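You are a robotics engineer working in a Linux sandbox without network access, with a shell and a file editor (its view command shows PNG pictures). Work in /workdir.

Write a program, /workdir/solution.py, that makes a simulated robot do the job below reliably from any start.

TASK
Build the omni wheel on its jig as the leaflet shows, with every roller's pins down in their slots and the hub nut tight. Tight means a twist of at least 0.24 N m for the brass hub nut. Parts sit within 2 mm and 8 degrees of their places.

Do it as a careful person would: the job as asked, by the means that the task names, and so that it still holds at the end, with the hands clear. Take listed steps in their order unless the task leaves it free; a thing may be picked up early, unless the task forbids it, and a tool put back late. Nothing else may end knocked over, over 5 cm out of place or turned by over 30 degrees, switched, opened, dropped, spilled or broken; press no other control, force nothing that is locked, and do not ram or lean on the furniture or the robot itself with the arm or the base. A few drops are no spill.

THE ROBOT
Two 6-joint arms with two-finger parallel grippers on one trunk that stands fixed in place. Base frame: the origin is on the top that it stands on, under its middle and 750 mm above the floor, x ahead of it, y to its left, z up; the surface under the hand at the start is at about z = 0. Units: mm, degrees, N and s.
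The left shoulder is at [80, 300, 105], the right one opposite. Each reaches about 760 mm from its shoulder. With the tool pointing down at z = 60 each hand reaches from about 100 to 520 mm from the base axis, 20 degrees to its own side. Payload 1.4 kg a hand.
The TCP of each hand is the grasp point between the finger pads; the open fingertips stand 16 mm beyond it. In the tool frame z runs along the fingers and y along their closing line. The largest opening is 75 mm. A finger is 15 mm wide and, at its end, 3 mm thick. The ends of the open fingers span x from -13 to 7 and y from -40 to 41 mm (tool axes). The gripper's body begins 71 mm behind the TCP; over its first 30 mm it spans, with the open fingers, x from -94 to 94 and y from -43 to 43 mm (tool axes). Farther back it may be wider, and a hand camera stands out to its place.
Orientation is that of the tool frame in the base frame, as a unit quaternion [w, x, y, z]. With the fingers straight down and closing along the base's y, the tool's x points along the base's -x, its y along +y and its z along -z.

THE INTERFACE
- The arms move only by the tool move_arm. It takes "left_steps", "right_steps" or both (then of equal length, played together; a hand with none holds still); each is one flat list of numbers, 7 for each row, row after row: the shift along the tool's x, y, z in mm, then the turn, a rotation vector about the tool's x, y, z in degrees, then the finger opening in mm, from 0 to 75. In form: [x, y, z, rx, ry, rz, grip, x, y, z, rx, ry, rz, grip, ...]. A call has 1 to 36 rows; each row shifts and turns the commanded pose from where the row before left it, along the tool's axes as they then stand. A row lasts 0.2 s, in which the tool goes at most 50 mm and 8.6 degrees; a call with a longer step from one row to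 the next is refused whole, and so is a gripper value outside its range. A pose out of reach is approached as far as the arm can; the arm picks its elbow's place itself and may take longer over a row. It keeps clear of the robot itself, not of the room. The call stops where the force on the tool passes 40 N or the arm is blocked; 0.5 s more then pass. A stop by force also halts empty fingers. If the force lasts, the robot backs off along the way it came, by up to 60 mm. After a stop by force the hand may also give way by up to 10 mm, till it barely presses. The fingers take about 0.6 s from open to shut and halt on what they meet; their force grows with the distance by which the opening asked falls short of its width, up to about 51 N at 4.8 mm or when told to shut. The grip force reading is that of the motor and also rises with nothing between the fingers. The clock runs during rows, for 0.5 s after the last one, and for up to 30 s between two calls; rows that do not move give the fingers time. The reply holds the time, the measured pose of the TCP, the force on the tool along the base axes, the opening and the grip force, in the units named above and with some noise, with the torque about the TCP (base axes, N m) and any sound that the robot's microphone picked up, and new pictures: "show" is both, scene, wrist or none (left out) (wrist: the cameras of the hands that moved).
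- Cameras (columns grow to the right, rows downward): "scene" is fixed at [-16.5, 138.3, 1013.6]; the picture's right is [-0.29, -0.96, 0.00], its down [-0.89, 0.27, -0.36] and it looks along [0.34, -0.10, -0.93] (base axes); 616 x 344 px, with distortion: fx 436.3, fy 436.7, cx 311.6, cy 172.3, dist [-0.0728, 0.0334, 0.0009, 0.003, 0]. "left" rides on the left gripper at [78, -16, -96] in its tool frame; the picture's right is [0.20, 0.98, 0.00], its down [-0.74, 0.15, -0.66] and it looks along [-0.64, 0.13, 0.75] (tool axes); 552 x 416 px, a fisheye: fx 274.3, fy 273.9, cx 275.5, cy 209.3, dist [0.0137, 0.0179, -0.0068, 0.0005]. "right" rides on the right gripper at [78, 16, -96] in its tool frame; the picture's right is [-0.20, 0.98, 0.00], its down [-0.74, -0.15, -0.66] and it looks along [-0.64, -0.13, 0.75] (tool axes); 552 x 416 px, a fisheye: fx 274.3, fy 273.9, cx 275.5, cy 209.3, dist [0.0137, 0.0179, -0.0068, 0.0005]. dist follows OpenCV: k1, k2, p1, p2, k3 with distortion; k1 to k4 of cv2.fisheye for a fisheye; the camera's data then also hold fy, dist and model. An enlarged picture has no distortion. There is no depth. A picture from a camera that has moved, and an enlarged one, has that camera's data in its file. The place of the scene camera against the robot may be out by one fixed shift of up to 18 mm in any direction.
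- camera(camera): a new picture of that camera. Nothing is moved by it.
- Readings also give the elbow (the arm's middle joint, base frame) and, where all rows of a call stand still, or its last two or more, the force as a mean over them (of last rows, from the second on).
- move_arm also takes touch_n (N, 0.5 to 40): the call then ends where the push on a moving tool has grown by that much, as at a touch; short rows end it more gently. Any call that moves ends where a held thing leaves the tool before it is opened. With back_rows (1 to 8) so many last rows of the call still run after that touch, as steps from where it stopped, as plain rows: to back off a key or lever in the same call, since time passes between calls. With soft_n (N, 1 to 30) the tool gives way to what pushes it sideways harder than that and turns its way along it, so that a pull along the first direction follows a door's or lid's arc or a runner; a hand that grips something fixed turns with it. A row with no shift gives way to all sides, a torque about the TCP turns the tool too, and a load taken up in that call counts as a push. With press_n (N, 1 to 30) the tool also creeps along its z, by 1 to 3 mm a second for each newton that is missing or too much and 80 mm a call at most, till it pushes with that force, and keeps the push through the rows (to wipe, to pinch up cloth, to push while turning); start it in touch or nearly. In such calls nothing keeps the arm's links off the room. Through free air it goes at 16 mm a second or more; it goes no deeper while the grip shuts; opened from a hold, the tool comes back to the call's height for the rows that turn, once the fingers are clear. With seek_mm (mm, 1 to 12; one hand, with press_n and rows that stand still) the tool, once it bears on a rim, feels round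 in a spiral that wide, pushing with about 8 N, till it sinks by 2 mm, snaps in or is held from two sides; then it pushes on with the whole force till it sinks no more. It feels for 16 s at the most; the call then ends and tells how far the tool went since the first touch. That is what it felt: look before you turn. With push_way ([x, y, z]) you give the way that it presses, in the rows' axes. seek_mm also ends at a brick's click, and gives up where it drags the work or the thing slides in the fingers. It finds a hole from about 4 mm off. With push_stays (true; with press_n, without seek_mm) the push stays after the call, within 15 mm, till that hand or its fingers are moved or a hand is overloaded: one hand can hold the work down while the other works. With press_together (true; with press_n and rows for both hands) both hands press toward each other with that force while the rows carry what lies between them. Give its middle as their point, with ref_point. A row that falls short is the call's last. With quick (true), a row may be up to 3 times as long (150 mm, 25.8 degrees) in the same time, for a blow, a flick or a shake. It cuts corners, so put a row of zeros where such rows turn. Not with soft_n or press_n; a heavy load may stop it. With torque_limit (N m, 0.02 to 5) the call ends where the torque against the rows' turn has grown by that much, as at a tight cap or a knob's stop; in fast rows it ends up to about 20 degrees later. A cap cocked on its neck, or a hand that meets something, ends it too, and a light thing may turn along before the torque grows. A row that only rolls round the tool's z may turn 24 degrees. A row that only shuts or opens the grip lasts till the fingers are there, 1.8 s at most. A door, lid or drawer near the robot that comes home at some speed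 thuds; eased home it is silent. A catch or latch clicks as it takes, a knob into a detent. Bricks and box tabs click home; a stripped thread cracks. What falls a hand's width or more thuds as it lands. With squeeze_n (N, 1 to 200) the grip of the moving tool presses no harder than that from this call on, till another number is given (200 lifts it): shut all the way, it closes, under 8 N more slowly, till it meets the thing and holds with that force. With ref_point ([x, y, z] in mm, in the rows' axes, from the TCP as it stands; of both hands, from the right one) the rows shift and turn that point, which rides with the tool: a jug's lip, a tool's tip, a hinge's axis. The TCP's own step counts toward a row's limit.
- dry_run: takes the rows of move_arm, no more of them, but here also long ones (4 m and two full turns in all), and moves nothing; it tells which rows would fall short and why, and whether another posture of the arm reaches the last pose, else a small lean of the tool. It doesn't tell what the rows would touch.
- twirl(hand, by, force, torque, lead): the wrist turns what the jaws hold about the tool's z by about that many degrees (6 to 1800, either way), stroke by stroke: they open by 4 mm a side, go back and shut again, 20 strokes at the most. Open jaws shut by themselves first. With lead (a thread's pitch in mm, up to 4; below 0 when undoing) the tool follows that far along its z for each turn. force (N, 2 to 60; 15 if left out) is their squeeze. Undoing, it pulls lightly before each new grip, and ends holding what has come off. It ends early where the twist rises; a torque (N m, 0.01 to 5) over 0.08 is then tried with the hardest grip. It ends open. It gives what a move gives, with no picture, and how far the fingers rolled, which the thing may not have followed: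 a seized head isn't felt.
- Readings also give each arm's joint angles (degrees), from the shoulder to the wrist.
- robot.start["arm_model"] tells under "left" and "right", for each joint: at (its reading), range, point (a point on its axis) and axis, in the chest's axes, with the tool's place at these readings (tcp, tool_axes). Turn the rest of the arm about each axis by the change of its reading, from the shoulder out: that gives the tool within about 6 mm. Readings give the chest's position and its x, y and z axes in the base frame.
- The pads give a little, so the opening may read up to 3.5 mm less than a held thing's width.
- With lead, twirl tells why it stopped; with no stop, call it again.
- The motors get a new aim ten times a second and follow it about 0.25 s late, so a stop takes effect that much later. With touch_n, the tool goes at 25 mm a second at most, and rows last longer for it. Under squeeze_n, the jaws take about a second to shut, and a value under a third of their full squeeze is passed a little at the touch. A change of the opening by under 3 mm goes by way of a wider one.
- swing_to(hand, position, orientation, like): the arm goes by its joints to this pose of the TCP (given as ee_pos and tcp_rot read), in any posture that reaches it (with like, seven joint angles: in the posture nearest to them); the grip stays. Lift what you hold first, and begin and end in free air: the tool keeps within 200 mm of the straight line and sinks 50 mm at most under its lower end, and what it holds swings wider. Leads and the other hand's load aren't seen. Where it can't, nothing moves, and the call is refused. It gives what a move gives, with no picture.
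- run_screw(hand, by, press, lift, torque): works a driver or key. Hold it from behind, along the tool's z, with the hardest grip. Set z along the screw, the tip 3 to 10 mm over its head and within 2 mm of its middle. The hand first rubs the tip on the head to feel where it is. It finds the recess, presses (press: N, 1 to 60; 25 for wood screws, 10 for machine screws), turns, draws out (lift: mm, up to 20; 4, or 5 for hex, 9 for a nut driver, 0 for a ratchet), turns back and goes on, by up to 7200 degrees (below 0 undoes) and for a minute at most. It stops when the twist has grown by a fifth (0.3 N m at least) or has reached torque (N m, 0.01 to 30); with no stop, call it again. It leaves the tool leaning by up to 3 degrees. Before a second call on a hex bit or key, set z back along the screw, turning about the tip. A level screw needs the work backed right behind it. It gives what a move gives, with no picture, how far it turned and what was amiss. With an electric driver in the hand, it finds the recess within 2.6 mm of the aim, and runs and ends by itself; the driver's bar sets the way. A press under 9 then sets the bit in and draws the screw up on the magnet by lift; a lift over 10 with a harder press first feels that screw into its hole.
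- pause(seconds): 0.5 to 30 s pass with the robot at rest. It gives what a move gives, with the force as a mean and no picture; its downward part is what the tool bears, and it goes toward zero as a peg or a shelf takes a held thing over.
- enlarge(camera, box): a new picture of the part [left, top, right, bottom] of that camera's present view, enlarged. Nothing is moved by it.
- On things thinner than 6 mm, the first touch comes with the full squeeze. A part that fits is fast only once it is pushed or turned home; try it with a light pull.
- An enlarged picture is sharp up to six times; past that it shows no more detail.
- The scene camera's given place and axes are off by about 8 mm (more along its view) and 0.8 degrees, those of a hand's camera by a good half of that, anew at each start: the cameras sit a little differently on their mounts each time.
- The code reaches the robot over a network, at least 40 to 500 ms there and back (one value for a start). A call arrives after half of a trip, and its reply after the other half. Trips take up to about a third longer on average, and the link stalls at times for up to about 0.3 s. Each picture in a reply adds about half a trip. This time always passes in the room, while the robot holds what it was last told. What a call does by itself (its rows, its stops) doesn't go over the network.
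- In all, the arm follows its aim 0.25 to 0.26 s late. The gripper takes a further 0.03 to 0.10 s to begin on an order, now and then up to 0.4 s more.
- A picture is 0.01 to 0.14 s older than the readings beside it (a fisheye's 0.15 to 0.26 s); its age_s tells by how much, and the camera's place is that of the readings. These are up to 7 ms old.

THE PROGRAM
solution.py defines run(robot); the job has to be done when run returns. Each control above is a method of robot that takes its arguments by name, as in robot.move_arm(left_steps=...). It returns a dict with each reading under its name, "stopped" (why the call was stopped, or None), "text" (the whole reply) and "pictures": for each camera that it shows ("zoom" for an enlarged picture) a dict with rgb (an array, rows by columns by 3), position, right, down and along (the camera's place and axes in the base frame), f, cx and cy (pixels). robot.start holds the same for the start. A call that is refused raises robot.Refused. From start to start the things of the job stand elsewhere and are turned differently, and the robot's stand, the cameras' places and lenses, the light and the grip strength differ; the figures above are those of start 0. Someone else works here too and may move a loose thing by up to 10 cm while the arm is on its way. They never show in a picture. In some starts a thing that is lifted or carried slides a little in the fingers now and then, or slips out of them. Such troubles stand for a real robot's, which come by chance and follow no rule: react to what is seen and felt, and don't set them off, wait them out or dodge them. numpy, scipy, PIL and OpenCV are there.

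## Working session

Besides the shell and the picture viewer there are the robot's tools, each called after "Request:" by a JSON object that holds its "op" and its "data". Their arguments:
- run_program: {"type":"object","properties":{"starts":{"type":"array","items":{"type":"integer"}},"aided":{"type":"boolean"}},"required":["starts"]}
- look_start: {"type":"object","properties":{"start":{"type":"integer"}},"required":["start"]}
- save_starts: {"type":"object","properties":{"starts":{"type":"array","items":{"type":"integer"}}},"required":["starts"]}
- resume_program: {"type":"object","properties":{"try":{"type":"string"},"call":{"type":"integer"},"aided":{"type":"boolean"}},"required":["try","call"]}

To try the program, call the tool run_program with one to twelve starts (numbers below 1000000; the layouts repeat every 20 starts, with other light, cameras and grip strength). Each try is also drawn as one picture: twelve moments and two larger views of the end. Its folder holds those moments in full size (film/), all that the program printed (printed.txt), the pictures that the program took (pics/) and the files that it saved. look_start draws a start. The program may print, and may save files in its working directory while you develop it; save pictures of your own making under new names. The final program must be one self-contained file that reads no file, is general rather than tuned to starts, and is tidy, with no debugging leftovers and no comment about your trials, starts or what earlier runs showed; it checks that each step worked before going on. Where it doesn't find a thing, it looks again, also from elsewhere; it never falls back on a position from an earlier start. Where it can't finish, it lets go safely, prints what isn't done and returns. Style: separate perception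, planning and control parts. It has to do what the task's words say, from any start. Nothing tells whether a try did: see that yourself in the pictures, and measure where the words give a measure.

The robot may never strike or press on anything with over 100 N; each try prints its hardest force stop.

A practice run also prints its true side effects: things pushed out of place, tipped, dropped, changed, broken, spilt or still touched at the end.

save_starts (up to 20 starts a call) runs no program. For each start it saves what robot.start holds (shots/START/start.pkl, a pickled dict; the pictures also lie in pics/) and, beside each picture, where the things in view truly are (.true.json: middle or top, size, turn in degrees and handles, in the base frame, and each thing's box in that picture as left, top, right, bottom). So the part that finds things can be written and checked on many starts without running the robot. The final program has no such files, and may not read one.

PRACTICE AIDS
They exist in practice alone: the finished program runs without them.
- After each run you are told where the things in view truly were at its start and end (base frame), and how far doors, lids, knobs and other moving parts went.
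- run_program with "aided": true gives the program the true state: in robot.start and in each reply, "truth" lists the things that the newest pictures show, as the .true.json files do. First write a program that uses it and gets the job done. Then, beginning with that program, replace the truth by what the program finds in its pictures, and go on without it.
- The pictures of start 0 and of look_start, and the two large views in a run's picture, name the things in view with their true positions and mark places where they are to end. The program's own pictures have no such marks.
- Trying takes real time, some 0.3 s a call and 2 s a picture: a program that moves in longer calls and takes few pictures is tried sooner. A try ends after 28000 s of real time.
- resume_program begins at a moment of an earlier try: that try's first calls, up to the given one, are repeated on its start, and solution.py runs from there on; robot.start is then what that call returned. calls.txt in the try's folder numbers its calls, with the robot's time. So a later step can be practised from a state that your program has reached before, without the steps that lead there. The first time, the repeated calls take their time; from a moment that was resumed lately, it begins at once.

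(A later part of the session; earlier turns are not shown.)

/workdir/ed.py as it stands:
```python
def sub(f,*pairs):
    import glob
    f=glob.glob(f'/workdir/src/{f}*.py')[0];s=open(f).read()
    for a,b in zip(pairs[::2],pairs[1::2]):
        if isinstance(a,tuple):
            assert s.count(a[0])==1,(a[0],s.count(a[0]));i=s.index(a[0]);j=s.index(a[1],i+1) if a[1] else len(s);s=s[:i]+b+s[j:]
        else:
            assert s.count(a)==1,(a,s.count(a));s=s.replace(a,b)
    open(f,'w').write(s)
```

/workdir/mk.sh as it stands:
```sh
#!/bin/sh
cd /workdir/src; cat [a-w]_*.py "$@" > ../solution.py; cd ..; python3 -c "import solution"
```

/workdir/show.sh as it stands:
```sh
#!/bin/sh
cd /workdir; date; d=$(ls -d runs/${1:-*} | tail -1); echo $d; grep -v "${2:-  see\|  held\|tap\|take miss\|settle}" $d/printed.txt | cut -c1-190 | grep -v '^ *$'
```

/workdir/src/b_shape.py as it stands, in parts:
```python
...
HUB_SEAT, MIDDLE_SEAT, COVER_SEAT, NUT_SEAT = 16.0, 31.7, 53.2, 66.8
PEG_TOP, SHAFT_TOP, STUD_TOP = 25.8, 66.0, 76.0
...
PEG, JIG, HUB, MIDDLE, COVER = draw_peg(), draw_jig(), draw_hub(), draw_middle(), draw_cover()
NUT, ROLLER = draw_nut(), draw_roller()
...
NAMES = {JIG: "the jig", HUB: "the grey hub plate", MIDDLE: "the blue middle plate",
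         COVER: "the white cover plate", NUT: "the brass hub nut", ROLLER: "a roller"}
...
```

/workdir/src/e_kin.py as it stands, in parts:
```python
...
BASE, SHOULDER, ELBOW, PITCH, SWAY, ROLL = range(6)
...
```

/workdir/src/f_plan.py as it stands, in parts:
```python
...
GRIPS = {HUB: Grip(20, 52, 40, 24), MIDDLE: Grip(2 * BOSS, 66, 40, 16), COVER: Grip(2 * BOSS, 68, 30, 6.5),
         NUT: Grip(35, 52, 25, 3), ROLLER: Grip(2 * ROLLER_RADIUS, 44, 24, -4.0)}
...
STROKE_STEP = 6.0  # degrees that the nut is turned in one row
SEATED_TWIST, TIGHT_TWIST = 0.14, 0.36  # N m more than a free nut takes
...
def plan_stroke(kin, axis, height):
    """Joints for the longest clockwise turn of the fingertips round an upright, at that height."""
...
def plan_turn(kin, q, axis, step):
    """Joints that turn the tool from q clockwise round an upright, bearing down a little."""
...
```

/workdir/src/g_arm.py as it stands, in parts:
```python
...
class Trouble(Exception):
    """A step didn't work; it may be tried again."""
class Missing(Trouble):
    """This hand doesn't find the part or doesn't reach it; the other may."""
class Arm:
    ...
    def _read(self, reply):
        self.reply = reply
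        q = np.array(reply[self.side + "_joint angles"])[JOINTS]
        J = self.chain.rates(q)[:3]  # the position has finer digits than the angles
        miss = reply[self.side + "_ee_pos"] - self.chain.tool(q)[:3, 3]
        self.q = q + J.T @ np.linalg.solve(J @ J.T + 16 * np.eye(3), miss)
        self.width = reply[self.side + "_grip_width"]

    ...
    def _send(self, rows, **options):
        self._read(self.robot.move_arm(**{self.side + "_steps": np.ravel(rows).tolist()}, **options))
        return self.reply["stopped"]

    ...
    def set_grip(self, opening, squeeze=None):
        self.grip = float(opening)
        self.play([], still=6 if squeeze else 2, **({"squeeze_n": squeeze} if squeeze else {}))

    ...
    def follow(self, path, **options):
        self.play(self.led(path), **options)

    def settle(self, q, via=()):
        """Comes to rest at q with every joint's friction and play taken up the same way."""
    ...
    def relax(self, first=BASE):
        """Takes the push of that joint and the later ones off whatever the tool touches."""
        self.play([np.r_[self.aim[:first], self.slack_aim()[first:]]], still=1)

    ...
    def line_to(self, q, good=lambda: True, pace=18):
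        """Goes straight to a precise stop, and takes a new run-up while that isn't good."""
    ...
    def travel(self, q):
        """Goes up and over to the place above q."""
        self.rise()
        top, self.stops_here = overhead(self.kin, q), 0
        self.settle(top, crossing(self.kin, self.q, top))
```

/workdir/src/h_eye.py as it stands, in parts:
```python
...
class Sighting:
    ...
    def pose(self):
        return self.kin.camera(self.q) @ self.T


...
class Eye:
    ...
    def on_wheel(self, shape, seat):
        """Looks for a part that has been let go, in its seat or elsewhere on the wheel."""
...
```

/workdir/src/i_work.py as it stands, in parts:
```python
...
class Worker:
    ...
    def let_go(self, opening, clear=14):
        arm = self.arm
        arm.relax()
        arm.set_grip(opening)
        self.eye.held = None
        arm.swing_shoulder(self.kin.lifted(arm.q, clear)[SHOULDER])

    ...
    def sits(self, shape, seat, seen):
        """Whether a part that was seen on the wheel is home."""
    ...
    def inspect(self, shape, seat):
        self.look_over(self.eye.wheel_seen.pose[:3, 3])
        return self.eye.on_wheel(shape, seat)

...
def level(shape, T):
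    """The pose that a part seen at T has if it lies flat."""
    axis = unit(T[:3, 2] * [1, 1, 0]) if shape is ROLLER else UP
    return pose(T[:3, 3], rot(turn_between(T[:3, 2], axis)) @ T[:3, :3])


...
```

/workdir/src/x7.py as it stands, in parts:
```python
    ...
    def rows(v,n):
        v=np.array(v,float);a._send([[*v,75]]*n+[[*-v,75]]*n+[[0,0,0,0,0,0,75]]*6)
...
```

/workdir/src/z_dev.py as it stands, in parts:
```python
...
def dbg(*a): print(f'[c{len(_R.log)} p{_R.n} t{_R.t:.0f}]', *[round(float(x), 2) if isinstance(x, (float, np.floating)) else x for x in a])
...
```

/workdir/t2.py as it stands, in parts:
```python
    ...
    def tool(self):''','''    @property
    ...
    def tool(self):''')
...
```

```bash
cd /workdir && cat > tw.py <<'EOF'
import re,sys
for d in sys.argv[1:]:
    print(d); row=[]; last=1e9
    for l in open(f'runs/{d}/printed.txt'):
        m=re.search(r'\] tw (\S+) (\S+) \[(\S+), (\S+), (\S+)\] \[(.*?)\] (\S+)',l)
        if m:
            r=float(m[1])
            if r>last+3 or 'NEW' in row: print(' '.join(x for x in row if x!='NEW')); row=[]
            if not row: row.append(f'r{r:.0f}:')
            row.append(f'{float(m[5])*100:3.0f}'); last=r
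        elif 'see the brass' in l and row: row.append('NEW')
    print(' '.join(row))
EOF
python3 tw.py 025_start9 025_start6; for s in 9 6; do ./show.sh "025*t$s" "  see\|  held\|settle\|mount\|peg\|state\|] tw"; done
```

```text
025_start9
r-15:  11   9  10  11  10  11   7
r80:   7  10   9   8   8   9  13  15   8  11   9  10
r80:  12  11  10   7  12   9  13  11  11  12   7   8
r80:   8   9  13   9  11   9   9   7   7  11   8  11
r80:  11  11   9   7   8  10  11  12  13  11  10  10
r80:  11  12  13   8   9   9   8   8  10   8  11   7
r80:  13  10   9   8  11   8   9  13  13   8   9  11
r80:  11  10   7   5   9   8   8  10   7   8  11   8
r80:   8  10  13  11  14  11   7   8  10   7   8   8
r81:   9   6   5   6  10   9   5   9   8  11   9   9
r81:  15  20  18  18  20  23  14  14  15  22  19  21
r81:  28
r96:  20  34  35  37  43  47  57  60  59  49  39  36  43  44  50
r7:  12  16  24  27  19  22  20  15  21  22  25  28  28
r7:  14  32  39  60  64  69  63  64  54  48  37  40  45 NEW
025_start6
r-11:   6  11   6   8   7   9  11
r76:  10   8  11  10   7  13   8   9   7   9   8   6
r76:  10   7  10   7   8   9  11  10  12   8  11   8
r76:   8   5   7  13   9  11   8  10   5  10  11   8
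r76:   9   8   9   8   9  12   8   8  10   5   8   8
r76:   6   7   9   6   8  10  10   7   8   7   9  10
r76:  11   8   6   7  10  12   9   8   9   6  13   8
r76:  12   7   9   8   7  13   8   9   8   8  14   8
r76:   6   8  10   8  11   7  11   9   8   9   5   8
r76:   6   7   6   7  10   9   4   8  11   7  13  13
r76:  20  16  20  19  11  10  21  24
r92:  17  26  31  36  37  42  50  47  53  61  64  66  67  67  70
r4:  11  13   8   7  13  18  23  27  19  20  21  15  15
r4:  30  42  31  33  20  32  37  39  45  51  60  64  70 NEW
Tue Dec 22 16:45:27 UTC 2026
runs/025_start9
[c44 p20 t107] gripped 19.5 35.7 [-0.9   0.   39.34]
[c50 p22 t121] line up [0.67 1.12 0.15] 15.71 elbow 91.69
[c53 p23 t128] line up [-0.1   0.57 -0.03] 16.83 elbow 92.07
[c55 p24 t131] LOWERED the grey hub plate 1.63 [-0.26 -0.84  0.   -0.05  0.43  1.63] [-0.6, -0.1, 0.5]
[c56 p24 t133] down? 0.96 [3.2, -3.1, 2.7]
[c62 p25 t143] PLACED the grey hub plate [ 0.12 -0.23  0.42] 0.24
[c72 p29 t169] gripped 46.9 36.2 [-2.01  0.   31.62]
[c78 p31 t185] line up [-0.81 -0.51 -0.26] 50.24 elbow 86.97
[c80 p32 t189] LOWERED the blue middle plate 25.3 [-0.42 -1.31  0.   -0.15  0.23 25.3 ] [0.9, -0.5, 1.6]
[c81 p32 t193] down? 1.32 [4.5, -4.1, 4.0]
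[c87 p33 t202] PLACED the blue middle plate [-0.37  0.3   0.35] 0.68
[c97 p37 t229] gripped 46.7 27.9 [-1.13  0.   21.03]
[c103 p39 t243] line up [ 0.26 -0.31  0.02] 27.71 elbow 88.79
[c105 p40 t247] LOWERED the white cover plate 3.42 [-0.14 -1.34  0.   -0.03  0.21  3.42] [-0.1, 0.8, 0.8]
[c106 p40 t250] down? 1.02 [4.0, -4.2, 4.7]
[c112 p41 t260] PLACED the white cover plate [-0.21 -0.29  0.58] 0.76
[c128 p49 t305] gripped 34.9 23.3 [ 1.69  0.   18.48]
[c130 p49 t309] AGAIN the brass hub nut can't be fitted as it is held
[c130 p49 t309] TROUBLE
trying again: the brass hub nut can't be fitted as it is held
[c151 p54 t367] gripped 35.1 23.1 [-1.85  0.   17.61]
[c159 p57 t392] line up [-0.43 -0.57  0.  ] 15.46 elbow 83.29
[c161 p58 t395] LOWERED the brass hub nut 7.64 [-0.21  0.06  0.    0.06 -0.55  7.64] [-1.6, 3.5, 2.8]
[c421 p61 t941] PLACED the brass hub nut [ 0.03 -0.44 -0.2 ] 0.62
The wheel is built and its nut is tight.
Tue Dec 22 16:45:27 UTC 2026
runs/025_start6
[c47 p22 t134] gripped 19.6 36.4 [-1.78  0.   38.34]
[c53 p24 t151] line up [-0.01 -0.64 -0.08] 15.33 elbow 106.29
[c55 p25 t155] LOWERED the grey hub plate 2.02 [-0.69 -1.2   0.    0.06  0.5   2.02] [-0.8, 1.0, 3.9]
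[c56 p25 t158] down? 1.0 [3.4, -4.0, 2.5]
[c62 p26 t170] PLACED the grey hub plate [-0.07 -0.09  0.86] 0.3
[c72 p30 t201] gripped 47.1 35.1 [-1.56  0.   31.98]
[c78 p32 t218] line up [ 0.84 -0.08 -0.2 ] 49.72 elbow 101.21
[c80 p33 t224] AGAIN the wheel isn't where it was
[c85 p35 t237] line up [-0.65  0.61 -0.09] 48.85 elbow 101.49
[c87 p36 t242] LOWERED the blue middle plate 25.68 [-0.22 -1.28  0.   -0.22  0.31 25.68] [0.9, 0.3, 1.4]
[c88 p36 t247] down? 0.41 [3.3, -1.4, 9.3]
[c94 p37 t259] PLACED the blue middle plate [-0.02  0.65  0.61] 0.51
[c105 p41 t294] gripped 46.7 28.6 [-1.37  0.   22.07]
[c111 p43 t311] line up [ 0.   -0.   -0.06] 28.53 elbow 103.12
[c113 p44 t316] LOWERED the white cover plate 2.03 [-0.59 -1.72  0.    0.09 -0.13  2.03] [-0.9, 1.5, 1.3]
[c114 p44 t319] down? 0.68 [3.6, -3.7, 4.7]
[c120 p45 t331] PLACED the white cover plate [-0.18 -0.86  0.24] 0.97
[c136 p51 t386] gripped 35.0 22.5 [ 4.05  0.   15.82]
[c138 p51 t391] AGAIN the brass hub nut can't be fitted as it is held
[c138 p51 t391] TROUBLE
trying again: the brass hub nut can't be fitted as it is held
[c159 p56 t459] gripped 35.1 22.9 [-1.81  0.   18.35]
[c165 p58 t477] line up [ 0.83 -1.16  0.  ] 14.61 elbow 99.8
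[c169 p59 t489] line up [-0.23 -0.18  0.  ] 14.95 elbow 99.79
[c171 p60 t494] LOWERED the brass hub nut 7.78 [-0.1   0.2   0.   -0.07 -0.45  7.78] [-0.9, 0.9, 5.5]
[c422 p63 t1110] PLACED the brass hub nut [-0.04 -0.08 -0.15] 1.03
The wheel is built and its nut is tight.
```

```bash
cd /workdir && cat > src/h_nut.py <<'EOF'

# =============================================================================
# Control: turning the nut with the fingers
# =============================================================================


class NutTurner:
    """Turns the nut once it is on the stud. The light grip slips before it could turn the jig."""

    LIGHT, HARD = 9, 50  # squeeze in N
    SEATED, ENOUGH, PLENTY = 0.06, 0.31, 0.40  # twist in N m, beyond what the joints' friction shows

    def __init__(self, arm, axis):
        self.arm, self.axis = arm, axis
        self.stroke = plan_stroke(arm.kin, axis, NUT_SEAT + 6.5)
        self.free_twists = [0.1]
        if len(self.stroke) < 6:
            raise Missing(f"the {arm.side} arm can't turn the nut")

    def twists(self, step, rows):
        """Turns clockwise as far as the wrist goes, and yields the nut's twist every few rows."""
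        path = plan_turn(self.arm.kin, self.arm.q, self.axis, step)
        for first in range(0, len(path), rows):
            self.arm.follow(path[first:first + rows], still=3)
            arm = self.arm; dbg('tw', arm.q[ROLL], arm.twist - np.median(self.free_twists), arm.reply[arm.side + "_moment"], arm.reply[arm.side + "_wrist_force"], (arm.aim - arm.q)[ROLL], arm.tool[:3, 3] - self.axis)
            yield self.arm.twist - np.median(self.free_twists)

    def regrasp(self):
        """Opens, winds the hand back to the stroke's beginning and shuts it lightly on the nut."""
        arm, start = self.arm, self.stroke[0]

        def centred():
            return abs(arm.tool - arm.kin.tool(start)).max() < 2

        arm.relax()
        arm.set_grip(GRIPS[NUT].opening + 6)
        arm.settle(start, [q for q in self.stroke[:0:-1] if q[ROLL] > arm.q[ROLL]])
        if not centred():
            arm.line_to(start, centred)
        arm.set_grip(0, self.LIGHT)
        if abs(arm.width - GRIPS[NUT].width) > 3:
            raise Trouble("the fingers didn't close on the nut")

    def runs_freely(self):
        """One stroke under the light grip; it ends early where the nut seems to meet the cover."""
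        for twist in self.twists(STROKE_STEP, 12):
            if len(self.free_twists) < 20:
                self.free_twists.append(self.arm.twist)
            if twist > self.SEATED:
                return False
        return True

    def turns_tight(self):
        """Small steps under the hard grip, till the twist shows that the nut is tight."""
        self.arm.set_grip(0, self.HARD)
        firm = 0
        for _, twist in zip(range(14), self.twists(2, 1)):
            firm += (twist > self.ENOUGH) + (twist > self.PLENTY)
            if firm >= 4:
                return True
        return False

    def tighten(self):
        free = True
        for count in range(3 + 560 // len(self.stroke)):
            self.regrasp()
            overdue = count * len(self.stroke) > 400
            if (overdue or not free) and self.turns_tight():
                return
            free = self.runs_freely() if free and not overdue else True
        raise Trouble("the nut doesn't get tight")

EOF
cat > e1.py <<'EOF'
from ed import sub
sub('h_n', ('    def tighten(self):', None), '''    def tighten(self):
        """Strokes till the nut is tight, for up to half as many turns again as the stud has."""
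        strokes = int(1.5 * NUT_TURN / (STROKE_STEP * (len(self.stroke) - 1)))
        for count in range(strokes + 2):
            self.regrasp()
            if not self.runs_freely() or count >= 0.8 * strokes:
                self.regrasp()
                if self.turns_tight():
                    return
        raise Trouble("the nut doesn't get tight")

''')
sub('f_', 'SEATED_TWIST, TIGHT_TWIST = 0.14, 0.36  # N m more than a free nut takes\n', 'NUT_TURN = 360 * (STUD_TOP - NUT_SEAT) / 1.5  # degrees from the top of the stud to the cover\n')
sub('i_', ('    # --- the nut', '    def sits('), '''    def tighten(self):
        """Tightens the nut that is on the stud. It is never lifted, as the wheel would come along."""
        arm, turner = self.arm, NutTurner(self.arm, self.eye.wheel_seen.pose[:3, 3])
        if self.eye.held is None:
            arm.grip = GRIPS[NUT].opening + 6
            arm.travel(turner.stroke[0])
            arm.line_to(turner.stroke[0])
        held, self.eye.held, arm.fixed = self.eye.held, None, True
        try:
            if held:
                turner.runs_freely()
            turner.tighten()
            self.wheel.tight = True
        finally:
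            self.let_go(GRIPS[NUT].opening)
            arm.fixed = False

    def on_stud(self, seen):
        x, y, z = (seen.pose - self.eye.wheel_seen.pose)[:3, 3]
        return np.hypot(x, y) < 6 and NUT_SEAT - 4 < z < STUD_TOP

''',
'''        self.free_twists = []  # the roll and the twist that was read while the nut ran freely
''', '',
('''        if shape is NUT:
            self.eye.held = None
''', 'def level('), '''        self.finish(shape, seat)

    def finish(self, shape, seat):
        """Tightens the nut or lets the part go, and looks whether it is home."""
        if shape is NUT:
            self.tighten()
        else:
            self.let_go(24 if shape is ROLLER else GRIPS[shape].opening)
        seen = self.eye.on_wheel(shape, seat) if shape is ROLLER else self.inspect(shape, seat)
        if not self.sits(shape, seat, seen):
            raise Trouble(f"{NAMES[shape]} isn't home")


''',
'''        """Puts the held part in its seat, lets go and looks whether it is home."""
''', '',
'''        if seen is None:
            return False
        goal''', '''        if seen is None or (shape is NUT and not self.wheel.tight):
            return False
        goal''',
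'''self.place = [], [], JIG, None
''', '''self.place = [], [], JIG, None
        self.tight = False
''')
sub('g_', '''        self.stops_here = 0
        self._read(robot.pause''', '''        self.stops_here = 0
        self.fixed = False  # whether what the fingers hold must stay where it is
        self._read(robot.pause''',
'''        T = self.chain.tool(self.q)
        up =''', '''        if self.fixed:
            self.grip = min(75.0, self.width + 20)
            self._send([[0, 0, 0, 0, 0, 0, self.grip]] * 3)
        T = self.chain.tool(self.q)
        up =''')
sub('j_', '''            if worker.sits(shape, seat, seen):
                return
''', '''            if worker.sits(shape, seat, seen):
                return
            if shape is NUT and seen and worker.on_stud(seen):
                worker.finish(shape, seat)
                return
''')
EOF
python3 e1.py && ./mk.sh z_dev.py && ls src
```

```text
a_geom.py
b_shape.py
c_view.py
d_find.py
d_spot.py
e_kin.py
f_plan.py
g_arm.py
h_eye.py
h_nut.py
i_work.py
j_job.py
x1.py
x2.py
x3.py
x4.py
x5.py
x6.py
x7.py
x8.py
xbase.py
z_dev.py
```

Request:
{"op": "run_program", "data": {"starts": [3,14,15,12], "aided": true}}

```text
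start 3: the program ran to its end; ended at 1940 s after 766 calls; force stops 0; side effects: none; picture: runs/026_start3/film.png
truly, at the start (base frame, mm): steel wheel jig middle [215.0, 152.0, 13.0], turned 174.0 degrees; grey hub plate middle [288.0, 309.0, 34.0], turned -90.0 degrees; blue middle plate middle [340.0, 441.0, 15.0], turned -76.0 degrees; white cover plate middle [430.0, 313.0, 11.0], turned -100.0 degrees; red roller middle [261.0, -81.0, 14.0], turned 179.0 degrees; red roller middle [259.0, -163.0, 14.0], turned 179.0 degrees; red roller middle [258.0, -245.0, 14.0], turned 179.0 degrees; red roller middle [323.0, -82.0, 14.0], turned 179.0 degrees; red roller middle [321.0, -164.0, 14.0], turned 179.0 degrees; red roller middle [320.0, -246.0, 14.0], turned 179.0 degrees; red roller middle [385.0, -84.0, 14.0], turned 179.0 degrees; red roller middle [383.0, -166.0, 14.0], turned 179.0 degrees; red roller middle [382.0, -248.0, 14.0], turned 179.0 degrees; red roller middle [447.0, -85.0, 14.0], turned 179.0 degrees; red roller middle [445.0, -167.0, 14.0], turned 179.0 degrees; red roller middle [444.0, -249.0, 14.0], turned 179.0 degrees
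truly, at the end (base frame, mm): steel wheel jig middle [215.0, 152.0, 13.0], turned 174.0 degrees; grey hub plate middle [215.0, 152.0, 46.0], turned -127.0 degrees; blue middle plate middle [215.0, 152.0, 43.0], turned -127.0 degrees; white cover plate middle [430.0, 313.0, 11.0], turned -100.0 degrees; red roller middle [259.0, -163.0, 14.0], turned -3.0 degrees; red roller middle [258.0, -245.0, 14.0], turned -3.0 degrees; red roller middle [245.0, 192.0, 50.0], turned -124.0 degrees; red roller middle [169.0, 132.0, 29.0], turned -75.0 degrees; red roller middle [383.0, -63.0, 14.0], turned -9.0 degrees; red roller middle [209.0, 103.0, 29.0], turned -133.0 degrees; red roller middle [175.0, 182.0, 29.0], turned -139.0 degrees; red roller middle [261.0, 172.0, 29.0], turned -129.0 degrees; red roller middle [255.0, 122.0, 29.0], turned -131.0 degrees; red roller middle [221.0, 202.0, 29.0], turned -133.0 degrees; brass hub nut middle [449.0, 484.0, 11.0], turned -17.0 degrees; red plug middle [294.0, -448.0, 10.0], turned 180.0 degrees

start 14: the program ran to its end; ended at 1395 s after 558 calls; force stops 0; side effects: none; picture: runs/026_start14/film.png
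truly, at the start (base frame, mm): steel wheel jig middle [424.0, 46.0, 13.0], turned -97.0 degrees; grey hub plate middle [283.0, 261.0, 34.0], turned -90.0 degrees; blue middle plate middle [335.0, 393.0, 15.0], turned -76.0 degrees; white cover plate middle [425.0, 265.0, 11.0], turned -100.0 degrees; red roller middle [252.0, -134.0, 14.0], turned -177.0 degrees; red roller middle [257.0, -215.0, 14.0], turned -177.0 degrees; red roller middle [261.0, -297.0, 14.0], turned -177.0 degrees; red roller middle [314.0, -130.0, 14.0], turned -177.0 degrees; red roller middle [318.0, -212.0, 14.0], turned -177.0 degrees; red roller middle [323.0, -294.0, 14.0], turned -177.0 degrees; red roller middle [376.0, -127.0, 14.0], turned -177.0 degrees; red roller middle [380.0, -209.0, 14.0], turned -177.0 degrees; red roller middle [385.0, -291.0, 14.0], turned -177.0 degrees; red roller middle [438.0, -123.0, 14.0], turned -177.0 degrees; red roller middle [442.0, -205.0, 14.0], turned -177.0 degrees; red roller middle [447.0, -287.0, 14.0], turned -177.0 degrees
truly, at the end (base frame, mm): steel wheel jig middle [424.0, 46.0, 13.0], turned -98.0 degrees; grey hub plate middle [424.0, 46.0, 46.0], turned 144.0 degrees; blue middle plate middle [329.0, 391.0, 15.0], turned -76.0 degrees; white cover plate middle [425.0, 265.0, 11.0], turned -100.0 degrees; red roller middle [454.0, 85.0, 29.0], turned 127.0 degrees; red roller middle [257.0, -217.0, 14.0], turned 2.0 degrees; red roller middle [262.0, -299.0, 14.0], turned 4.0 degrees; red roller middle [326.0, -169.0, 14.0], turned 163.0 degrees; red roller middle [320.0, -214.0, 14.0], turned -176.0 degrees; red roller middle [394.0, 5.0, 29.0], turned 127.0 degrees; red roller middle [474.0, 40.0, 29.0], turned 173.0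 degrees; red roller middle [444.0, 0.0, 29.0], turned 132.0 degrees; red roller middle [374.0, 50.0, 29.0], turned 119.0 degrees; red roller middle [439.0, -125.0, 14.0], turned -104.0 degrees; red roller middle [443.0, -207.0, 14.0], turned 3.0 degrees; red roller middle [404.0, 91.0, 29.0], turned 129.0 degrees

start 15: the program ran to its end; ended at 1705 s after 651 calls; force stops 0; side effects: none; picture: runs/026_start15/film.png
truly, at the start (base frame, mm): steel wheel jig middle [271.0, 166.0, 13.0], turned -7.0 degrees; grey hub plate middle [270.0, 356.0, 34.0], turned -94.0 degrees; blue middle plate middle [331.0, 485.0, 15.0], turned -80.0 degrees; white cover plate middle [412.0, 351.0, 11.0], turned -104.0 degrees; red roller middle [251.0, -43.0, 14.0], turned -178.0 degrees; red roller middle [255.0, -125.0, 14.0], turned -178.0 degrees; red roller middle [258.0, -207.0, 14.0], turned -178.0 degrees; red roller middle [313.0, -40.0, 14.0], turned -178.0 degrees; red roller middle [317.0, -122.0, 14.0], turned -178.0 degrees; red roller middle [320.0, -204.0, 14.0], turned -178.0 degrees; red roller middle [375.0, -38.0, 14.0], turned -178.0 degrees; red roller middle [378.0, -120.0, 14.0], turned -178.0 degrees; red roller middle [382.0, -202.0, 14.0], turned -178.0 degrees; red roller middle [437.0, -36.0, 14.0], turned -178.0 degrees; red roller middle [440.0, -118.0, 14.0], turned -178.0 degrees; red roller middle [444.0, -200.0, 14.0], turned -178.0 degrees
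truly, at the end (base frame, mm): steel wheel jig middle [271.0, 166.0, 13.0], turned -7.0 degrees; grey hub plate middle [271.0, 166.0, 46.0], turned -129.0 degrees; blue middle plate middle [271.0, 166.0, 43.0], turned -128.0 degrees; white cover plate middle [271.0, 166.0, 60.0], turned -68.0 degrees; red roller middle [278.0, 215.0, 29.0], turned 37.0 degrees; red roller middle [301.0, 206.0, 50.0], turned -123.0 degrees; red roller middle [289.0, 120.0, 50.0], turned -40.0 degrees; red roller middle [232.0, 197.0, 29.0], turned 142.0 degrees; red roller middle [252.0, 212.0, 50.0], turned -41.0 degrees; red roller middle [222.0, 172.0, 50.0], turned -41.0 degrees; red roller middle [317.0, 185.0, 29.0], turned 23.0 degrees; red roller middle [310.0, 135.0, 29.0], turned 39.0 degrees; red roller middle [264.0, 116.0, 29.0], turned 45.0 degrees; red roller middle [321.0, 160.0, 50.0], turned 172.0 degrees; red roller middle [241.0, 126.0, 50.0], turned -46.0 degrees; red roller middle [225.0, 148.0, 29.0], turned 46.0 degrees

start 12: the program ran to its end; ended at 2391 s after 979 calls; force stops 0; side effects: omni nut is still touched; picture: runs/026_start12/film.png
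truly, at the start (base frame, mm): steel wheel jig middle [335.0, 58.0, 13.0], turned 76.0 degrees; grey hub plate middle [229.0, 324.0, 34.0], turned -107.0 degrees; blue middle plate middle [317.0, 435.0, 15.0], turned -93.0 degrees; white cover plate middle [365.0, 286.0, 11.0], turned -117.0 degrees; red roller middle [264.0, -104.0, 14.0], turned 178.0 degrees; red roller middle [261.0, -186.0, 14.0], turned 178.0 degrees; red roller middle [258.0, -268.0, 14.0], turned 178.0 degrees; red roller middle [326.0, -106.0, 14.0], turned 178.0 degrees; red roller middle [323.0, -188.0, 14.0], turned 178.0 degrees; red roller middle [320.0, -270.0, 14.0], turned 178.0 degrees; red roller middle [388.0, -108.0, 14.0], turned 178.0 degrees; red roller middle [385.0, -190.0, 14.0], turned 178.0 degrees; red roller middle [382.0, -272.0, 14.0], turned 178.0 degrees; red roller middle [450.0, -110.0, 14.0], turned 178.0 degrees; red roller middle [447.0, -192.0, 14.0], turned 178.0 degrees; red roller middle [444.0, -274.0, 14.0], turned 178.0 degrees
truly, at the end (base frame, mm): steel wheel jig middle [335.0, 59.0, 13.0], turned 77.0 degrees; grey hub plate middle [335.0, 59.0, 46.0], turned -99.0 degrees; blue middle plate middle [335.0, 59.0, 43.0], turned -159.0 degrees; white cover plate middle [335.0, 59.0, 61.0], turned -99.0 degrees; red roller middle [326.0, 10.0, 50.0], turned 25.0 degrees; red roller middle [374.0, 27.0, 50.0], turned 26.0 degrees; red roller middle [381.0, 76.0, 50.0], turned 21.0 degrees; red roller middle [288.0, 41.0, 50.0], turned 33.0 degrees; red roller middle [343.0, 108.0, 50.0], turned 28.0 degrees; red roller middle [296.0, 90.0, 50.0], turned -39.0 degrees; red roller middle [303.0, 20.0, 29.0], turned -125.0 degrees; red roller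 middle [366.0, 97.0, 29.0], turned -99.0 degrees; brass hub nut middle [227.0, 326.0, 95.0], turned 93.0 degrees; red plug middle [294.0, -448.0, 10.0], turned 180.0 degrees; green plug middle [332.0, -447.0, 11.0], turned 180.0 degrees; red plug middle [250.0, -448.0, 10.0], turned -180.0 degrees
```

```bash
cd /workdir && cat > brief.sh <<'EOF'
#!/bin/sh
# one line per trouble, and a count of what was placed
cd /workdir; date
for d in $(ls -d runs/${1}); do echo "== $d placed: $(grep -c PLACED $d/printed.txt) lowered: $(grep -c LOWERED $d/printed.txt)"
grep 'AGAIN\|TROUBLE\|^trying\|^Stopped\|^The wheel\|^the \|!!\|Error\|File ' $d/printed.txt | awk '/TROUBLE/{sub(/ TROUBLE/,"");printf "%s ",$0;next}{sub(/^trying again: /,"");print}' | cut -c1-170; done
EOF
chmod +x brief.sh; ./brief.sh '026*'; cat an.py
```

```text
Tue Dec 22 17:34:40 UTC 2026
== runs/026_start12 placed: 18 lowered: 41
[c132 p48 t328] a roller isn't where it was
[c244 p80 t605] a roller isn't home
[c311 p105 t759] a roller isn't home
[c355 p119 t887] AGAIN a roller can't be fitted as it is held
[c355 p119 t887] a roller can't be fitted as it is held
[c378 p125 t959] AGAIN a roller can't be fitted as it is held
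[c378 p125 t959] a roller can't be fitted as it is held
[c403 p132 t1033] AGAIN the right arm doesn't reach [372.  63.  73.]
[c408 p133 t1044] the right arm didn't get where it was sent
[c458 p147 t1156] AGAIN a roller doesn't go in
[c458 p147 t1156] a roller can't be fitted as it is held
[c527 p159 t1361] AGAIN a roller doesn't line up
[c572 p166 t1490] a roller doesn't line up
[c583 p166 t1524] the right arm didn't get where it was sent
[c617 p178 t1599] a roller isn't home
[c689 p202 t1758] AGAIN a roller doesn't go in
[c689 p202 t1758] a roller can't be fitted as it is held
[c748 p223 t1873] AGAIN a roller doesn't go in
[c748 p223 t1873] a roller can't be fitted as it is held
[c920 p289 t2254] the left arm didn't get where it was sent
[c944 p295 t2323] AGAIN the brass hub nut can't be fitted as it is held
[c944 p295 t2323] the brass hub nut can't be fitted as it is held
[c949 p295 t2336] the left arm didn't get where it was sent
[c954 p295 t2346] the left arm didn't get where it was sent
[c959 p295 t2355] the left arm didn't get where it was sent
[c964 p295 t2364] the left arm didn't get where it was sent
[c969 p295 t2373] the left arm didn't get where it was sent
[c974 p295 t2382] the left arm didn't get where it was sent
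Stopped: gave up on the brass hub nut. Not done: the brass hub nut.
the left hand isn't clear: the left arm didn't get where it was sent
== runs/026_start14 placed: 7 lowered: 16
[c148 p48 t354] AGAIN a roller doesn't go in
[c148 p48 t354] a roller can't be fitted as it is held
[c353 p115 t861] AGAIN the left arm doesn't reach [439.  49.  95.]
[c357 p117 t870] the left arm doesn't reach [439.  49.  96.]
[c383 p123 t938] AGAIN the left arm doesn't reach [439.  49.  95.]
[c385 p124 t942] the left arm doesn't reach [440.  49.  96.]
[c411 p130 t1010] AGAIN the left arm doesn't reach [439.  48.  97.]
[c413 p131 t1014] the left arm doesn't reach [439.  48.  97.]
[c438 p137 t1080] AGAIN the left arm doesn't reach [439.  48.  96.]
[c440 p138 t1084] the left arm doesn't reach [439.  48.  96.]
[c465 p144 t1149] AGAIN the left arm doesn't reach [439.  48.  96.]
[c467 p145 t1154] the left arm doesn't reach [439.  48.  96.]
[c492 p151 t1219] AGAIN the left arm doesn't reach [439.  48.  97.]
[c494 p152 t1223] the left arm doesn't reach [439.  48.  97.]
[c520 p158 t1293] AGAIN the left arm doesn't reach [439.  48.  97.]
[c522 p159 t1297] the left arm doesn't reach [439.  48.  97.]
[c547 p165 t1364] AGAIN the left arm doesn't reach [439.  48.  96.]
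[c549 p166 t1368] the left arm doesn't reach [439.  49.  96.]
Stopped: gave up on the blue middle plate. Not done: the blue middle plate, the white cover plate, the brass hub nut, 6 of the rollers.
== runs/026_start15 placed: 19 lowered: 17
[c169 p53 t431] a roller isn't home
[c390 p125 t1000] a roller isn't home
[c455 p151 t1158] a roller isn't home
The wheel is built and its nut is tight.
== runs/026_start3 placed: 9 lowered: 23
[c94 p37 t258] AGAIN a roller can't be fitted as it is held
[c94 p37 t258] a roller can't be fitted as it is held
[c186 p58 t512] AGAIN the right arm didn't get where it was sent
[c233 p75 t623] a roller isn't where it was
[c444 p151 t1122] AGAIN a roller doesn't go in
[c444 p151 t1122] a roller can't be fitted as it is held
[c477 p165 t1203] AGAIN a roller can't be fitted as it is held
[c477 p165 t1203] a roller can't be fitted as it is held
[c507 p178 t1274] AGAIN a roller can't be fitted as it is held
[c507 p178 t1274] a roller can't be fitted as it is held
[c539 p192 t1348] AGAIN the right arm doesn't reach [186. 197.  71.]
[c541 p193 t1352] the right arm doesn't reach [186. 197.  71.]
[c572 p206 t1430] AGAIN the right arm doesn't reach [186. 197.  71.]
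[c574 p207 t1435] the right arm doesn't reach [186. 197.  71.]
[c647 p226 t1639] AGAIN a roller doesn't line up
[c692 p233 t1772] a roller doesn't line up
[c703 p233 t1804] the right arm didn't get where it was sent
[c756 p256 t1906] AGAIN a roller doesn't go in
[c756 p256 t1906] a roller can't be fitted as it is held
Stopped: gave up on a roller. Not done: the white cover plate, the brass hub nut, 5 of the rollers.
from cad import *
import sys,os
for f in sorted(glob.glob('src/[d-w]_*.py')): exec(open(f).read())
dbg=lambda *a:print(*[round(float(x),2) if isinstance(x,(float,np.floating)) else x for x in a]);note=lambda *a,**k:0
BY={v:k for k,v in NAMES.items()}
class Run:
    def __init__(s,d):
        s.d=sorted(glob.glob(f'runs/{d}'))[-1];s.start,s.log,s.notes=ld(s.d+'/rec.pkl');s.files=[f for f in sorted(glob.glob(s.d+'/pics/*.png'),key=lambda f:int(f.split('/')[-1].split('_')[0])) if '/000_' not in f]
    def pic(s,n):
        f=s.files[n-1];p=dict([list(c['pictures'].values())[0] for _,_,c in s.log if isinstance(c,dict) and c['pictures']][n-1]);p['rgb']=cv2.imread(f)[...,::-1];return View(p)
    def view(s,N):
        v=s.pic(N['n']);v.pose=N['cam'];v.cast=N['cast'];v.hidden=hand_mask(v,N['mount'],N['width'],1.2);return v
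    def shape(s,N): return BY.get(N['shape']) or draw_wheel([BY[p] for p in N['parts']],N['rollers'])
    def screen(s,N,v): return v.silhouette(BY[N['held']],inv(N['mount'])@N['hold'],1+v.f[0]/150) if N['held'] and N['kind']!='held' else None
    def draw(s,n,k=1):
        v=s.pic(n);im=cv2.resize(v.rgb,None,fx=k,fy=k,interpolation=cv2.INTER_CUBIC)
        for N in s.notes:
            if N['n']==n and 'shape' in N:
                v=s.view(N);overlay(v,s.shape(N),N['T'],s.screen(N,v),im,k,(0,255,255) if N['kind']=='held' else (0,255,0))
        cv2.putText(im,str(n),(3,18),0,.6,(255,255,0),2);return im
if __name__=='__main__':
    r=Run(sys.argv[1]);ns=sys.argv[2:]
    ims=[r.pic(int(n[1:])).rgb if n[0]=='r' else r.draw(int(n)) for n in ns]
    mont(ims,min(len(ims),3 if len(ims)<10 else 4),'v/a.png',1 if len(ims)<7 else .75)
```

```bash
cd /workdir && cat > seg.sh <<'EOF'
#!/bin/sh
# seg.sh run from to [exclude]
cd /workdir; d=$(ls -d runs/$1 | tail -1)
awk -v a=$2 -v b=$3 'match($0,/^\[c[0-9]+/){c=substr($0,3,RLENGTH-2)+0} c>=a&&c<=b' $d/printed.txt | grep -v "${4:-settle}" | sed 's/  */ /g; s/\[ /[/g; s/ \]/]/g; s/ t[0-9]*\]/]/; s/a roller/R/; s/\([0-9]\.[0-9]\)[0-9]\([] ]\)/\1\2/g' | cut -c1-170 | grep -v '^ *$'
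EOF
chmod +x seg.sh; ./seg.sh '026*t12' 120 132; echo; ./seg.sh '026*t12' 228 252; echo;  ./seg.sh '026*t12' 296 316; echo; ./seg.sh '026*t12' 340 460
```

```text
[c122 p44] see R 0.8 133.1 [365.1 88.7 29.8] d [2.1 0.1 2.1] tilt 1.3 yaw 131.36
[c122 p44] see wheel 0.7 757.5 [327.1 55.6 1.9] d [2.1 -0.2 2.6] tilt 0.2 yaw 10.67
[c122 p44] PLACED R [0.8 -0.4 0.2] 1.48
[c127 p46] see R 1.0 154.6 [371.4 -276.8 15.1] d [-0.2 0.1 1.1] tilt 0.2 yaw 87.75
[c130 p47] see R 0.9 203.3 [371.8 -276.5 15.5] d [0.3 0.3 0.4] tilt 0.6 yaw 87.73
[c132 p48] see R 0.2 36.1 [368.8 -271.6 24.4] d [-3.0 4.8 8.8] tilt 1.2 yaw 87.29
[c132 p48] TROUBLE
trying again: R isn't where it was

[c234 p77] held 0.9 100.2 [-2.7 -0.2 13.3] [-57.3 -0.1 -0.3] d [0.0 0.0 -0.0] w 18.4
[c234 p77] see wheel 0.8 814.7 [322.8 55.7 0.2] d [0.0 0.0 -0.] tilt 0.0 yaw 12.77
[c234 p77] line up [0.5 -0.9 0.0] 18.1 elbow 82.59
[c236 p78] held 0.8 99.6 [-2.2 -0.1 12.6] [-57.3 -0.0 -0.1] d [0.5 0.1 -0.7] w 18.4
[c236 p78] see wheel 0.8 787.5 [323.1 55.2 -0.8] d [0.2 -0.4 -1.0] tilt 0.2 yaw 12.8
[c236 p78] LOWERED R 8.0 [1.4 -0.3 -0. -8.0 -0.2 0.5] [-1.9, -3.8, 5.9]
[c240 p79] held 0.7 86.9 [-2.1 -0.1 12.2] [-57.2 0.0 -2.5] d [0.1 0.0 -0.3] w 18.4
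[c240 p79] see wheel 0.8 761.3 [323.3 54.7 -0.2] d [0.1 -0.4 0.5] tilt 0.0 yaw 13.54
[c240 p79] LOWERED R -0.1 [-0.8 0.4 -0. 0.1 -0.3 0.0] [-2.2, -1.0, 4.0]
[c244 p80] see R 0.6 75.2 [284.2 25.2 25.1] d [-2.8 4.9 -3.0] tilt 0.4 yaw -43.37
[c244 p80] see wheel 0.8 800.4 [324.9 54.0 1.6] d [1.6 -0.7 1.8] tilt 0.0 yaw 13.32
[c244 p80] PLACED R [4.9 0.6 -6.9] 3.31
[c244 p80] TROUBLE
trying again: R isn't home
[c248 p81] see R 0.9 143.2 [287.1 21.4 29.5] d [-1.5 1.6 -0.6] tilt 0.9 yaw -46.64
[c248 p81] see wheel 0.7 1026.3 [323.6 56.4 0.6] d [-1.3 2.4 -0.9] tilt 0.1 yaw 13.5
[c248 p81] PLACED R [-0.5 -0.5 0.2] 0.89
[c251 p83] see R 0.6 73.5 [434.1 -116.6 20.0] d [-2.5 -1.3 6.0] tilt 7.3 yaw 96.99

[c296 p101] held 0.9 104.3 [-4.1 -0.2 13.3] [-57.3 0.4 -0.5] d [0.0 0.0 -0.0] w 18.6
[c296 p101] see wheel 0.6 837.0 [323.3 55.8 0.4] d [-0.7 -0.0 0.2] tilt 0.1 yaw 12.1
[c296 p101] line up [0.2 0.9 0.1] 12.2 elbow 37.28
[c301 p102] held 0.9 103.5 [-4.2 -0.2 13.4] [-57.3 0.4 -0.5] d [-0.1 -0.0 0.1] w 18.6
[c301 p102] see wheel 0.6 877.7 [323.7 56.5 0.2] d [0.5 0.6 -0.2] tilt 0.1 yaw 12.13
[c301 p102] line up [-0.3 0.8 -0.1] 19.7 elbow 34.97
[c303 p103] held 0.9 103.0 [-3.7 -0.1 12.7] [-57.3 0.5 -0.3] d [0.5 0.1 -0.7] w 18.6
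[c303 p103] see wheel 0.6 793.4 [323.5 56.3 -0.2] d [-0.2 -0.2 -0.3] tilt 0.2 yaw 12.17
[c303 p103] LOWERED R 8.7 [0.5 -0.1 0. -8.7 0.8 -1.0] [-2.6, -4.3, 1.9]
[c307 p104] held 0.7 59.5 [-10.9 -1.9 17.4] [-56.4 2.2 9.8] d [-7.1 -1.7 4.6] w 18.6
[c307 p104] see wheel 0.7 782.6 [322.8 55.7 0.1] d [-0.6 -0.5 0.3] tilt 0.4 yaw 12.73
[c307 p104] LOWERED R -5.9 [11.2 0.4 0. 5.9 -2.4 7.3] [-3.6, -4.6, 2.1]
[c311 p105] see R 0.7 74.0 [372.2 38.9 34.9] d [1.4 -2.1 6.6] tilt 1.4 yaw 75.26
[c311 p105] see wheel 0.7 781.0 [326.4 54.6 2.1] d [3.6 -1.1 2.0] tilt 0.1 yaw 12.26
[c311 p105] PLACED R [-4.1 1.5 -1.] 3.33
[c311 p105] TROUBLE
trying again: R isn't home
[c314 p106] see R 0.8 164.5 [372.1 41.2 25.9] d [-1.8 1.8 -4.8] tilt 1.6 yaw 73.34
[c314 p106] see wheel 0.7 1059.5 [323.2 55.9 -0.3] d [-3.1 1.2 -2.5] tilt 0.1 yaw 12.54
[c314 p106] PLACED R [2.2 -1.0 0.6] 1.86

[c340 p114] see the blue middle plate 0.9 1119.7 [322.5 60.5 32.7] d [0.3 -0.1 0.9] tilt 0.1 yaw 13.22
[c340 p114] PLACED the blue middle plate [0.3 -0.2 0.9] 2.91
[c344 p116] see R 1.0 109.1 [245.5 -271.9 14.8] d [-4.3 0.3 0.8] tilt 0.1 yaw 87.87
[c346 p117] see R 0.9 199.5 [245.6 -270.7 16.] d [0.0 1.2 1.2] tilt 0.1 yaw 87.77
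[c348 p118] see R 0.9 195.1 [245.5 -270.7 16.3] d [-0.1 -0.0 0.3] tilt 0.3 yaw 87.67
[c351 p118] gripped 18.8 20.1 [-2.5 0. 10.8]
[c355 p119] held 0.9 104.0 [-5.1 -0.2 12.1] [-57.3 0.0 -0.6] d [-2.5 -0.2 1.2] w 18.8
[c355 p119] see wheel 0.7 1599.1 [323.5 55.8 0.3] d [0.2 -0.0 0.7] tilt 0.1 yaw 12.68
[c355 p119] AGAIN R can't be fitted as it is held
[c355 p119] TROUBLE
trying again: R can't be fitted as it is held
[c364 p120] see wheel 0.7 1584.6 [323.5 55.9 0.2] d [-0.0 0.0 -0.0] tilt 0.1 yaw 12.75
[c367 p122] see R 1.0 155.6 [245.1 -273.4 15.5] d [-0.4 0.3 1.5] tilt 0.2 yaw 87.33
[c369 p123] see R 0.9 197.4 [244.8 -273.0 15.6] d [-0.3 0.4 0.1] tilt 0.1 yaw 87.42
[c371 p124] see R 0.9 180.6 [244.8 -273.3 16.6] d [0.0 -0.3 0.9] tilt 0.7 yaw 87.39
[c374 p124] gripped 18.5 20.4 [-1.1 0. 10.6]
[c378 p125] held 0.9 104.6 [-4.0 -0.3 12.1] [-57.3 -0.1 -0.5] d [-2.8 -0.3 1.4] w 18.5
[c378 p125] see wheel 0.7 1580.3 [323.8 55.9 0.5] d [0.2 0.0 0.2] tilt 0.0 yaw 12.62
[c378 p125] AGAIN R can't be fitted as it is held
[c378 p125] TROUBLE
trying again: R can't be fitted as it is held
[c387 p126] see wheel 0.7 1585.4 [323.5 55.6 0.4] d [-0.2 -0.1 -0.0] tilt 0.0 yaw 12.66
[c390 p128] see R 1.0 147.5 [245.5 -275.4 15.8] d [-0.5 0.1 1.8] tilt 0.3 yaw 87.7
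[c392 p129] see R 0.9 200.9 [244.8 -275.0 16.2] d [-0.6 0.3 0.4] tilt 0.2 yaw 87.72
[c394 p130] see R 0.9 187.3 [245.2 -274.9 16.4] d [0.4 0.1 0.1] tilt 0.3 yaw 87.68
[c397 p130] gripped 18.5 20.5 [-1.2 0. 11.4]
[c401 p131] held 0.9 106.8 [-3.7 -0.2 12.8] [-57.3 0.1 -0.6] d [-2.4 -0.2 1.3] w 18.5
[c401 p131] see wheel 0.7 1576.4 [323.9 55.9 0.2] d [0.4 0.2 -0.1] tilt 0.1 yaw 12.67
[c403 p132] held 0.9 106.8 [-3.7 -0.2 12.8] [-57.3 0.1 -0.6] d [-0.0 0.0 0.0] w 18.5
[c403 p132] see wheel 0.7 1560.5 [323.9 56.3 0.2] d [-0.0 0.4 0.] tilt 0.1 yaw 12.62
[c403 p132] AGAIN the right arm doesn't reach [372. 63. 73.]
[c405 p133] held 0.9 107.7 [-3.7 -0.2 12.7] [-57.3 0.1 -0.5] d [0.0 0.0 -0.1] w 18.5
[c405 p133] see wheel 0.7 1534.7 [323.8 55.7 0.7] d [-0.1 -0.5 0.4] tilt 0.1 yaw 12.59
[c408 p133] TROUBLE
trying again: the right arm didn't get where it was sent
[c418 p134] see wheel 0.7 1549.6 [323.5 55.9 0.2] d [-0.2 0.1 -0.4] tilt 0.0 yaw 12.64
[c421 p136] see R 1.0 148.2 [245.3 -276.3 15.5] d [-0.4 0.0 1.5] tilt 0.5 yaw 87.46
[c423 p137] see R 0.9 199.5 [245.1 -275.6 15.8] d [-0.1 0.6 0.3] tilt 0.1 yaw 87.65
[c425 p138] see R 0.9 180.5 [245.2 -276.0 16.5] d [0.0 -0.4 0.6] tilt 0.4 yaw 87.54
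[c428 p138] gripped 18.5 20.4 [-1.3 0. 10.2]
[c432 p139] held 0.9 107.6 [-2.7 -0.2 11.9] [-57.3 0.1 -0.5] d [-1.4 -0.2 1.6] w 18.5
[c432 p139] see wheel 0.7 1576.5 [323.7 55.6 0.1] d [0.1 -0.3 -0.1] tilt 0.1 yaw 12.51
[c434 p140] held 0.9 104.7 [-2.4 -0.1 11.5] [-57.3 0.2 -0.4] d [0.2 0.0 -0.3] w 18.5
[c434 p140] see wheel 0.7 1260.0 [323.4 55.6 0.1] d [-0.2 -0. -0.0] tilt 0.0 yaw 12.57
[c434 p140] line up [-0.6 1.8 0.0] 17.6 elbow 38.62
[c436 p141] held 0.9 105.6 [-2.5 -0.1 11.7] [-57.3 0.1 -0.4] d [-0.0 -0.0 0.1] w 18.5
[c436 p141] see wheel 0.7 1276.7 [323.4 55.5 -0.2] d [0.0 -0.1 -0.4] tilt 0.1 yaw 12.58
[c436 p141] line up [-0.3 0.6 -0.0] 16.9 elbow 39.0
[c438 p142] held 0.7 46.0 [-3.1 -0.9 7.3] [-54.2 1.9 18.4] d [-0.5 -0.7 -4.3] w 18.5
[c438 p142] see wheel 0.7 1113.3 [322.9 55.3 0.2] d [-0.5 -0.1 0.5] tilt 0.3 yaw 11.64
[c438 p142] LOWERED R 2.8 [19.4 -0.1 0. -2.8 -0.3 1.2] [-5.6, -7.5, -1.7]
[c442 p143] held 0.7 49.4 [-1.2 2.1 3.2] [-54.5 -3.2 17.2] d [1.8 3.0 -4.1] w 18.5
[c442 p143] see wheel 0.7 1101.9 [322.8 55.2 0.1] d [-0.1 -0.1 -0.1] tilt 0.8 yaw 12.25
[c442 p143] LOWERED R 6.3 [17.3 -5.5 0. -6.3 3.4 -0.3] [-5.7, -9.5, -1.3]
[c446 p144] held 0.7 47.7 [-1.1 2.3 3.0] [-54.5 -3.9 17.1] d [0.1 0.1 -0.1] w 18.5
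[c446 p144] see wheel 0.7 1063.4 [324.8 53.9 0.0] d [2.0 -1.2 -0.1] tilt 1.1 yaw 16.41
[c446 p144] LOWERED R 6.9 [17.8 -5.5 0. -6.9 3.2 -0.5] [-0.2, 0.6, 4.5]
[c450 p145] held 0.7 56.1 [-0.0 3.6 0.9] [-53.1 -9.6 18.9] d [1.0 1.3 -2.0] w 18.5
[c450 p145] see wheel 0.7 1088.8 [324.3 54.3 0.2] d [-0.4 0.4 0.1] tilt 1.1 yaw 19.84
[c450 p145] LOWERED R 8.4 [18.4 -10.6 0. -8.4 4.7 -1.7] [0.1, 1.4, 5.6]
[c454 p146] held 0.7 47.8 [-0.6 3.9 1.5] [-52.3 -14.5 18.2] d [-0.5 0.2 0.5] w 18.7
[c454 p146] see wheel 0.7 1087.1 [324.7 54.6 -0.0] d [0.3 0.2 -0.2] tilt 0.9 yaw 23.02
[c454 p146] LOWERED R 7.4 [17.6 -11.2 0. -7.4 4.6 -1.] [3.1, 4.9, 8.3]
[c458 p147] held 0.7 44.5 [-0.6 1.1 3.1] [-51.6 -11.8 21.7] d [0.0 -2.7 1.6] w 19.6
[c458 p147] see wheel 0.7 1081.4 [324.0 54.6 -0.1] d [-0.6 0.0 -0.1] tilt 0.9 yaw 23.71
[c458 p147] LOWERED R 6.0 [21.5 -3.0 0. -6.0 1.4 -0.9] [-5.3, -6.1, 1.3]
[c458 p147] AGAIN R doesn't go in
[c458 p147] TROUBLE
trying again: R can't be fitted as it is held
```

```bash
cd /workdir && python3 an.py '026*t12' 48 80 103 104 141 142
```

```text
(no output)
```

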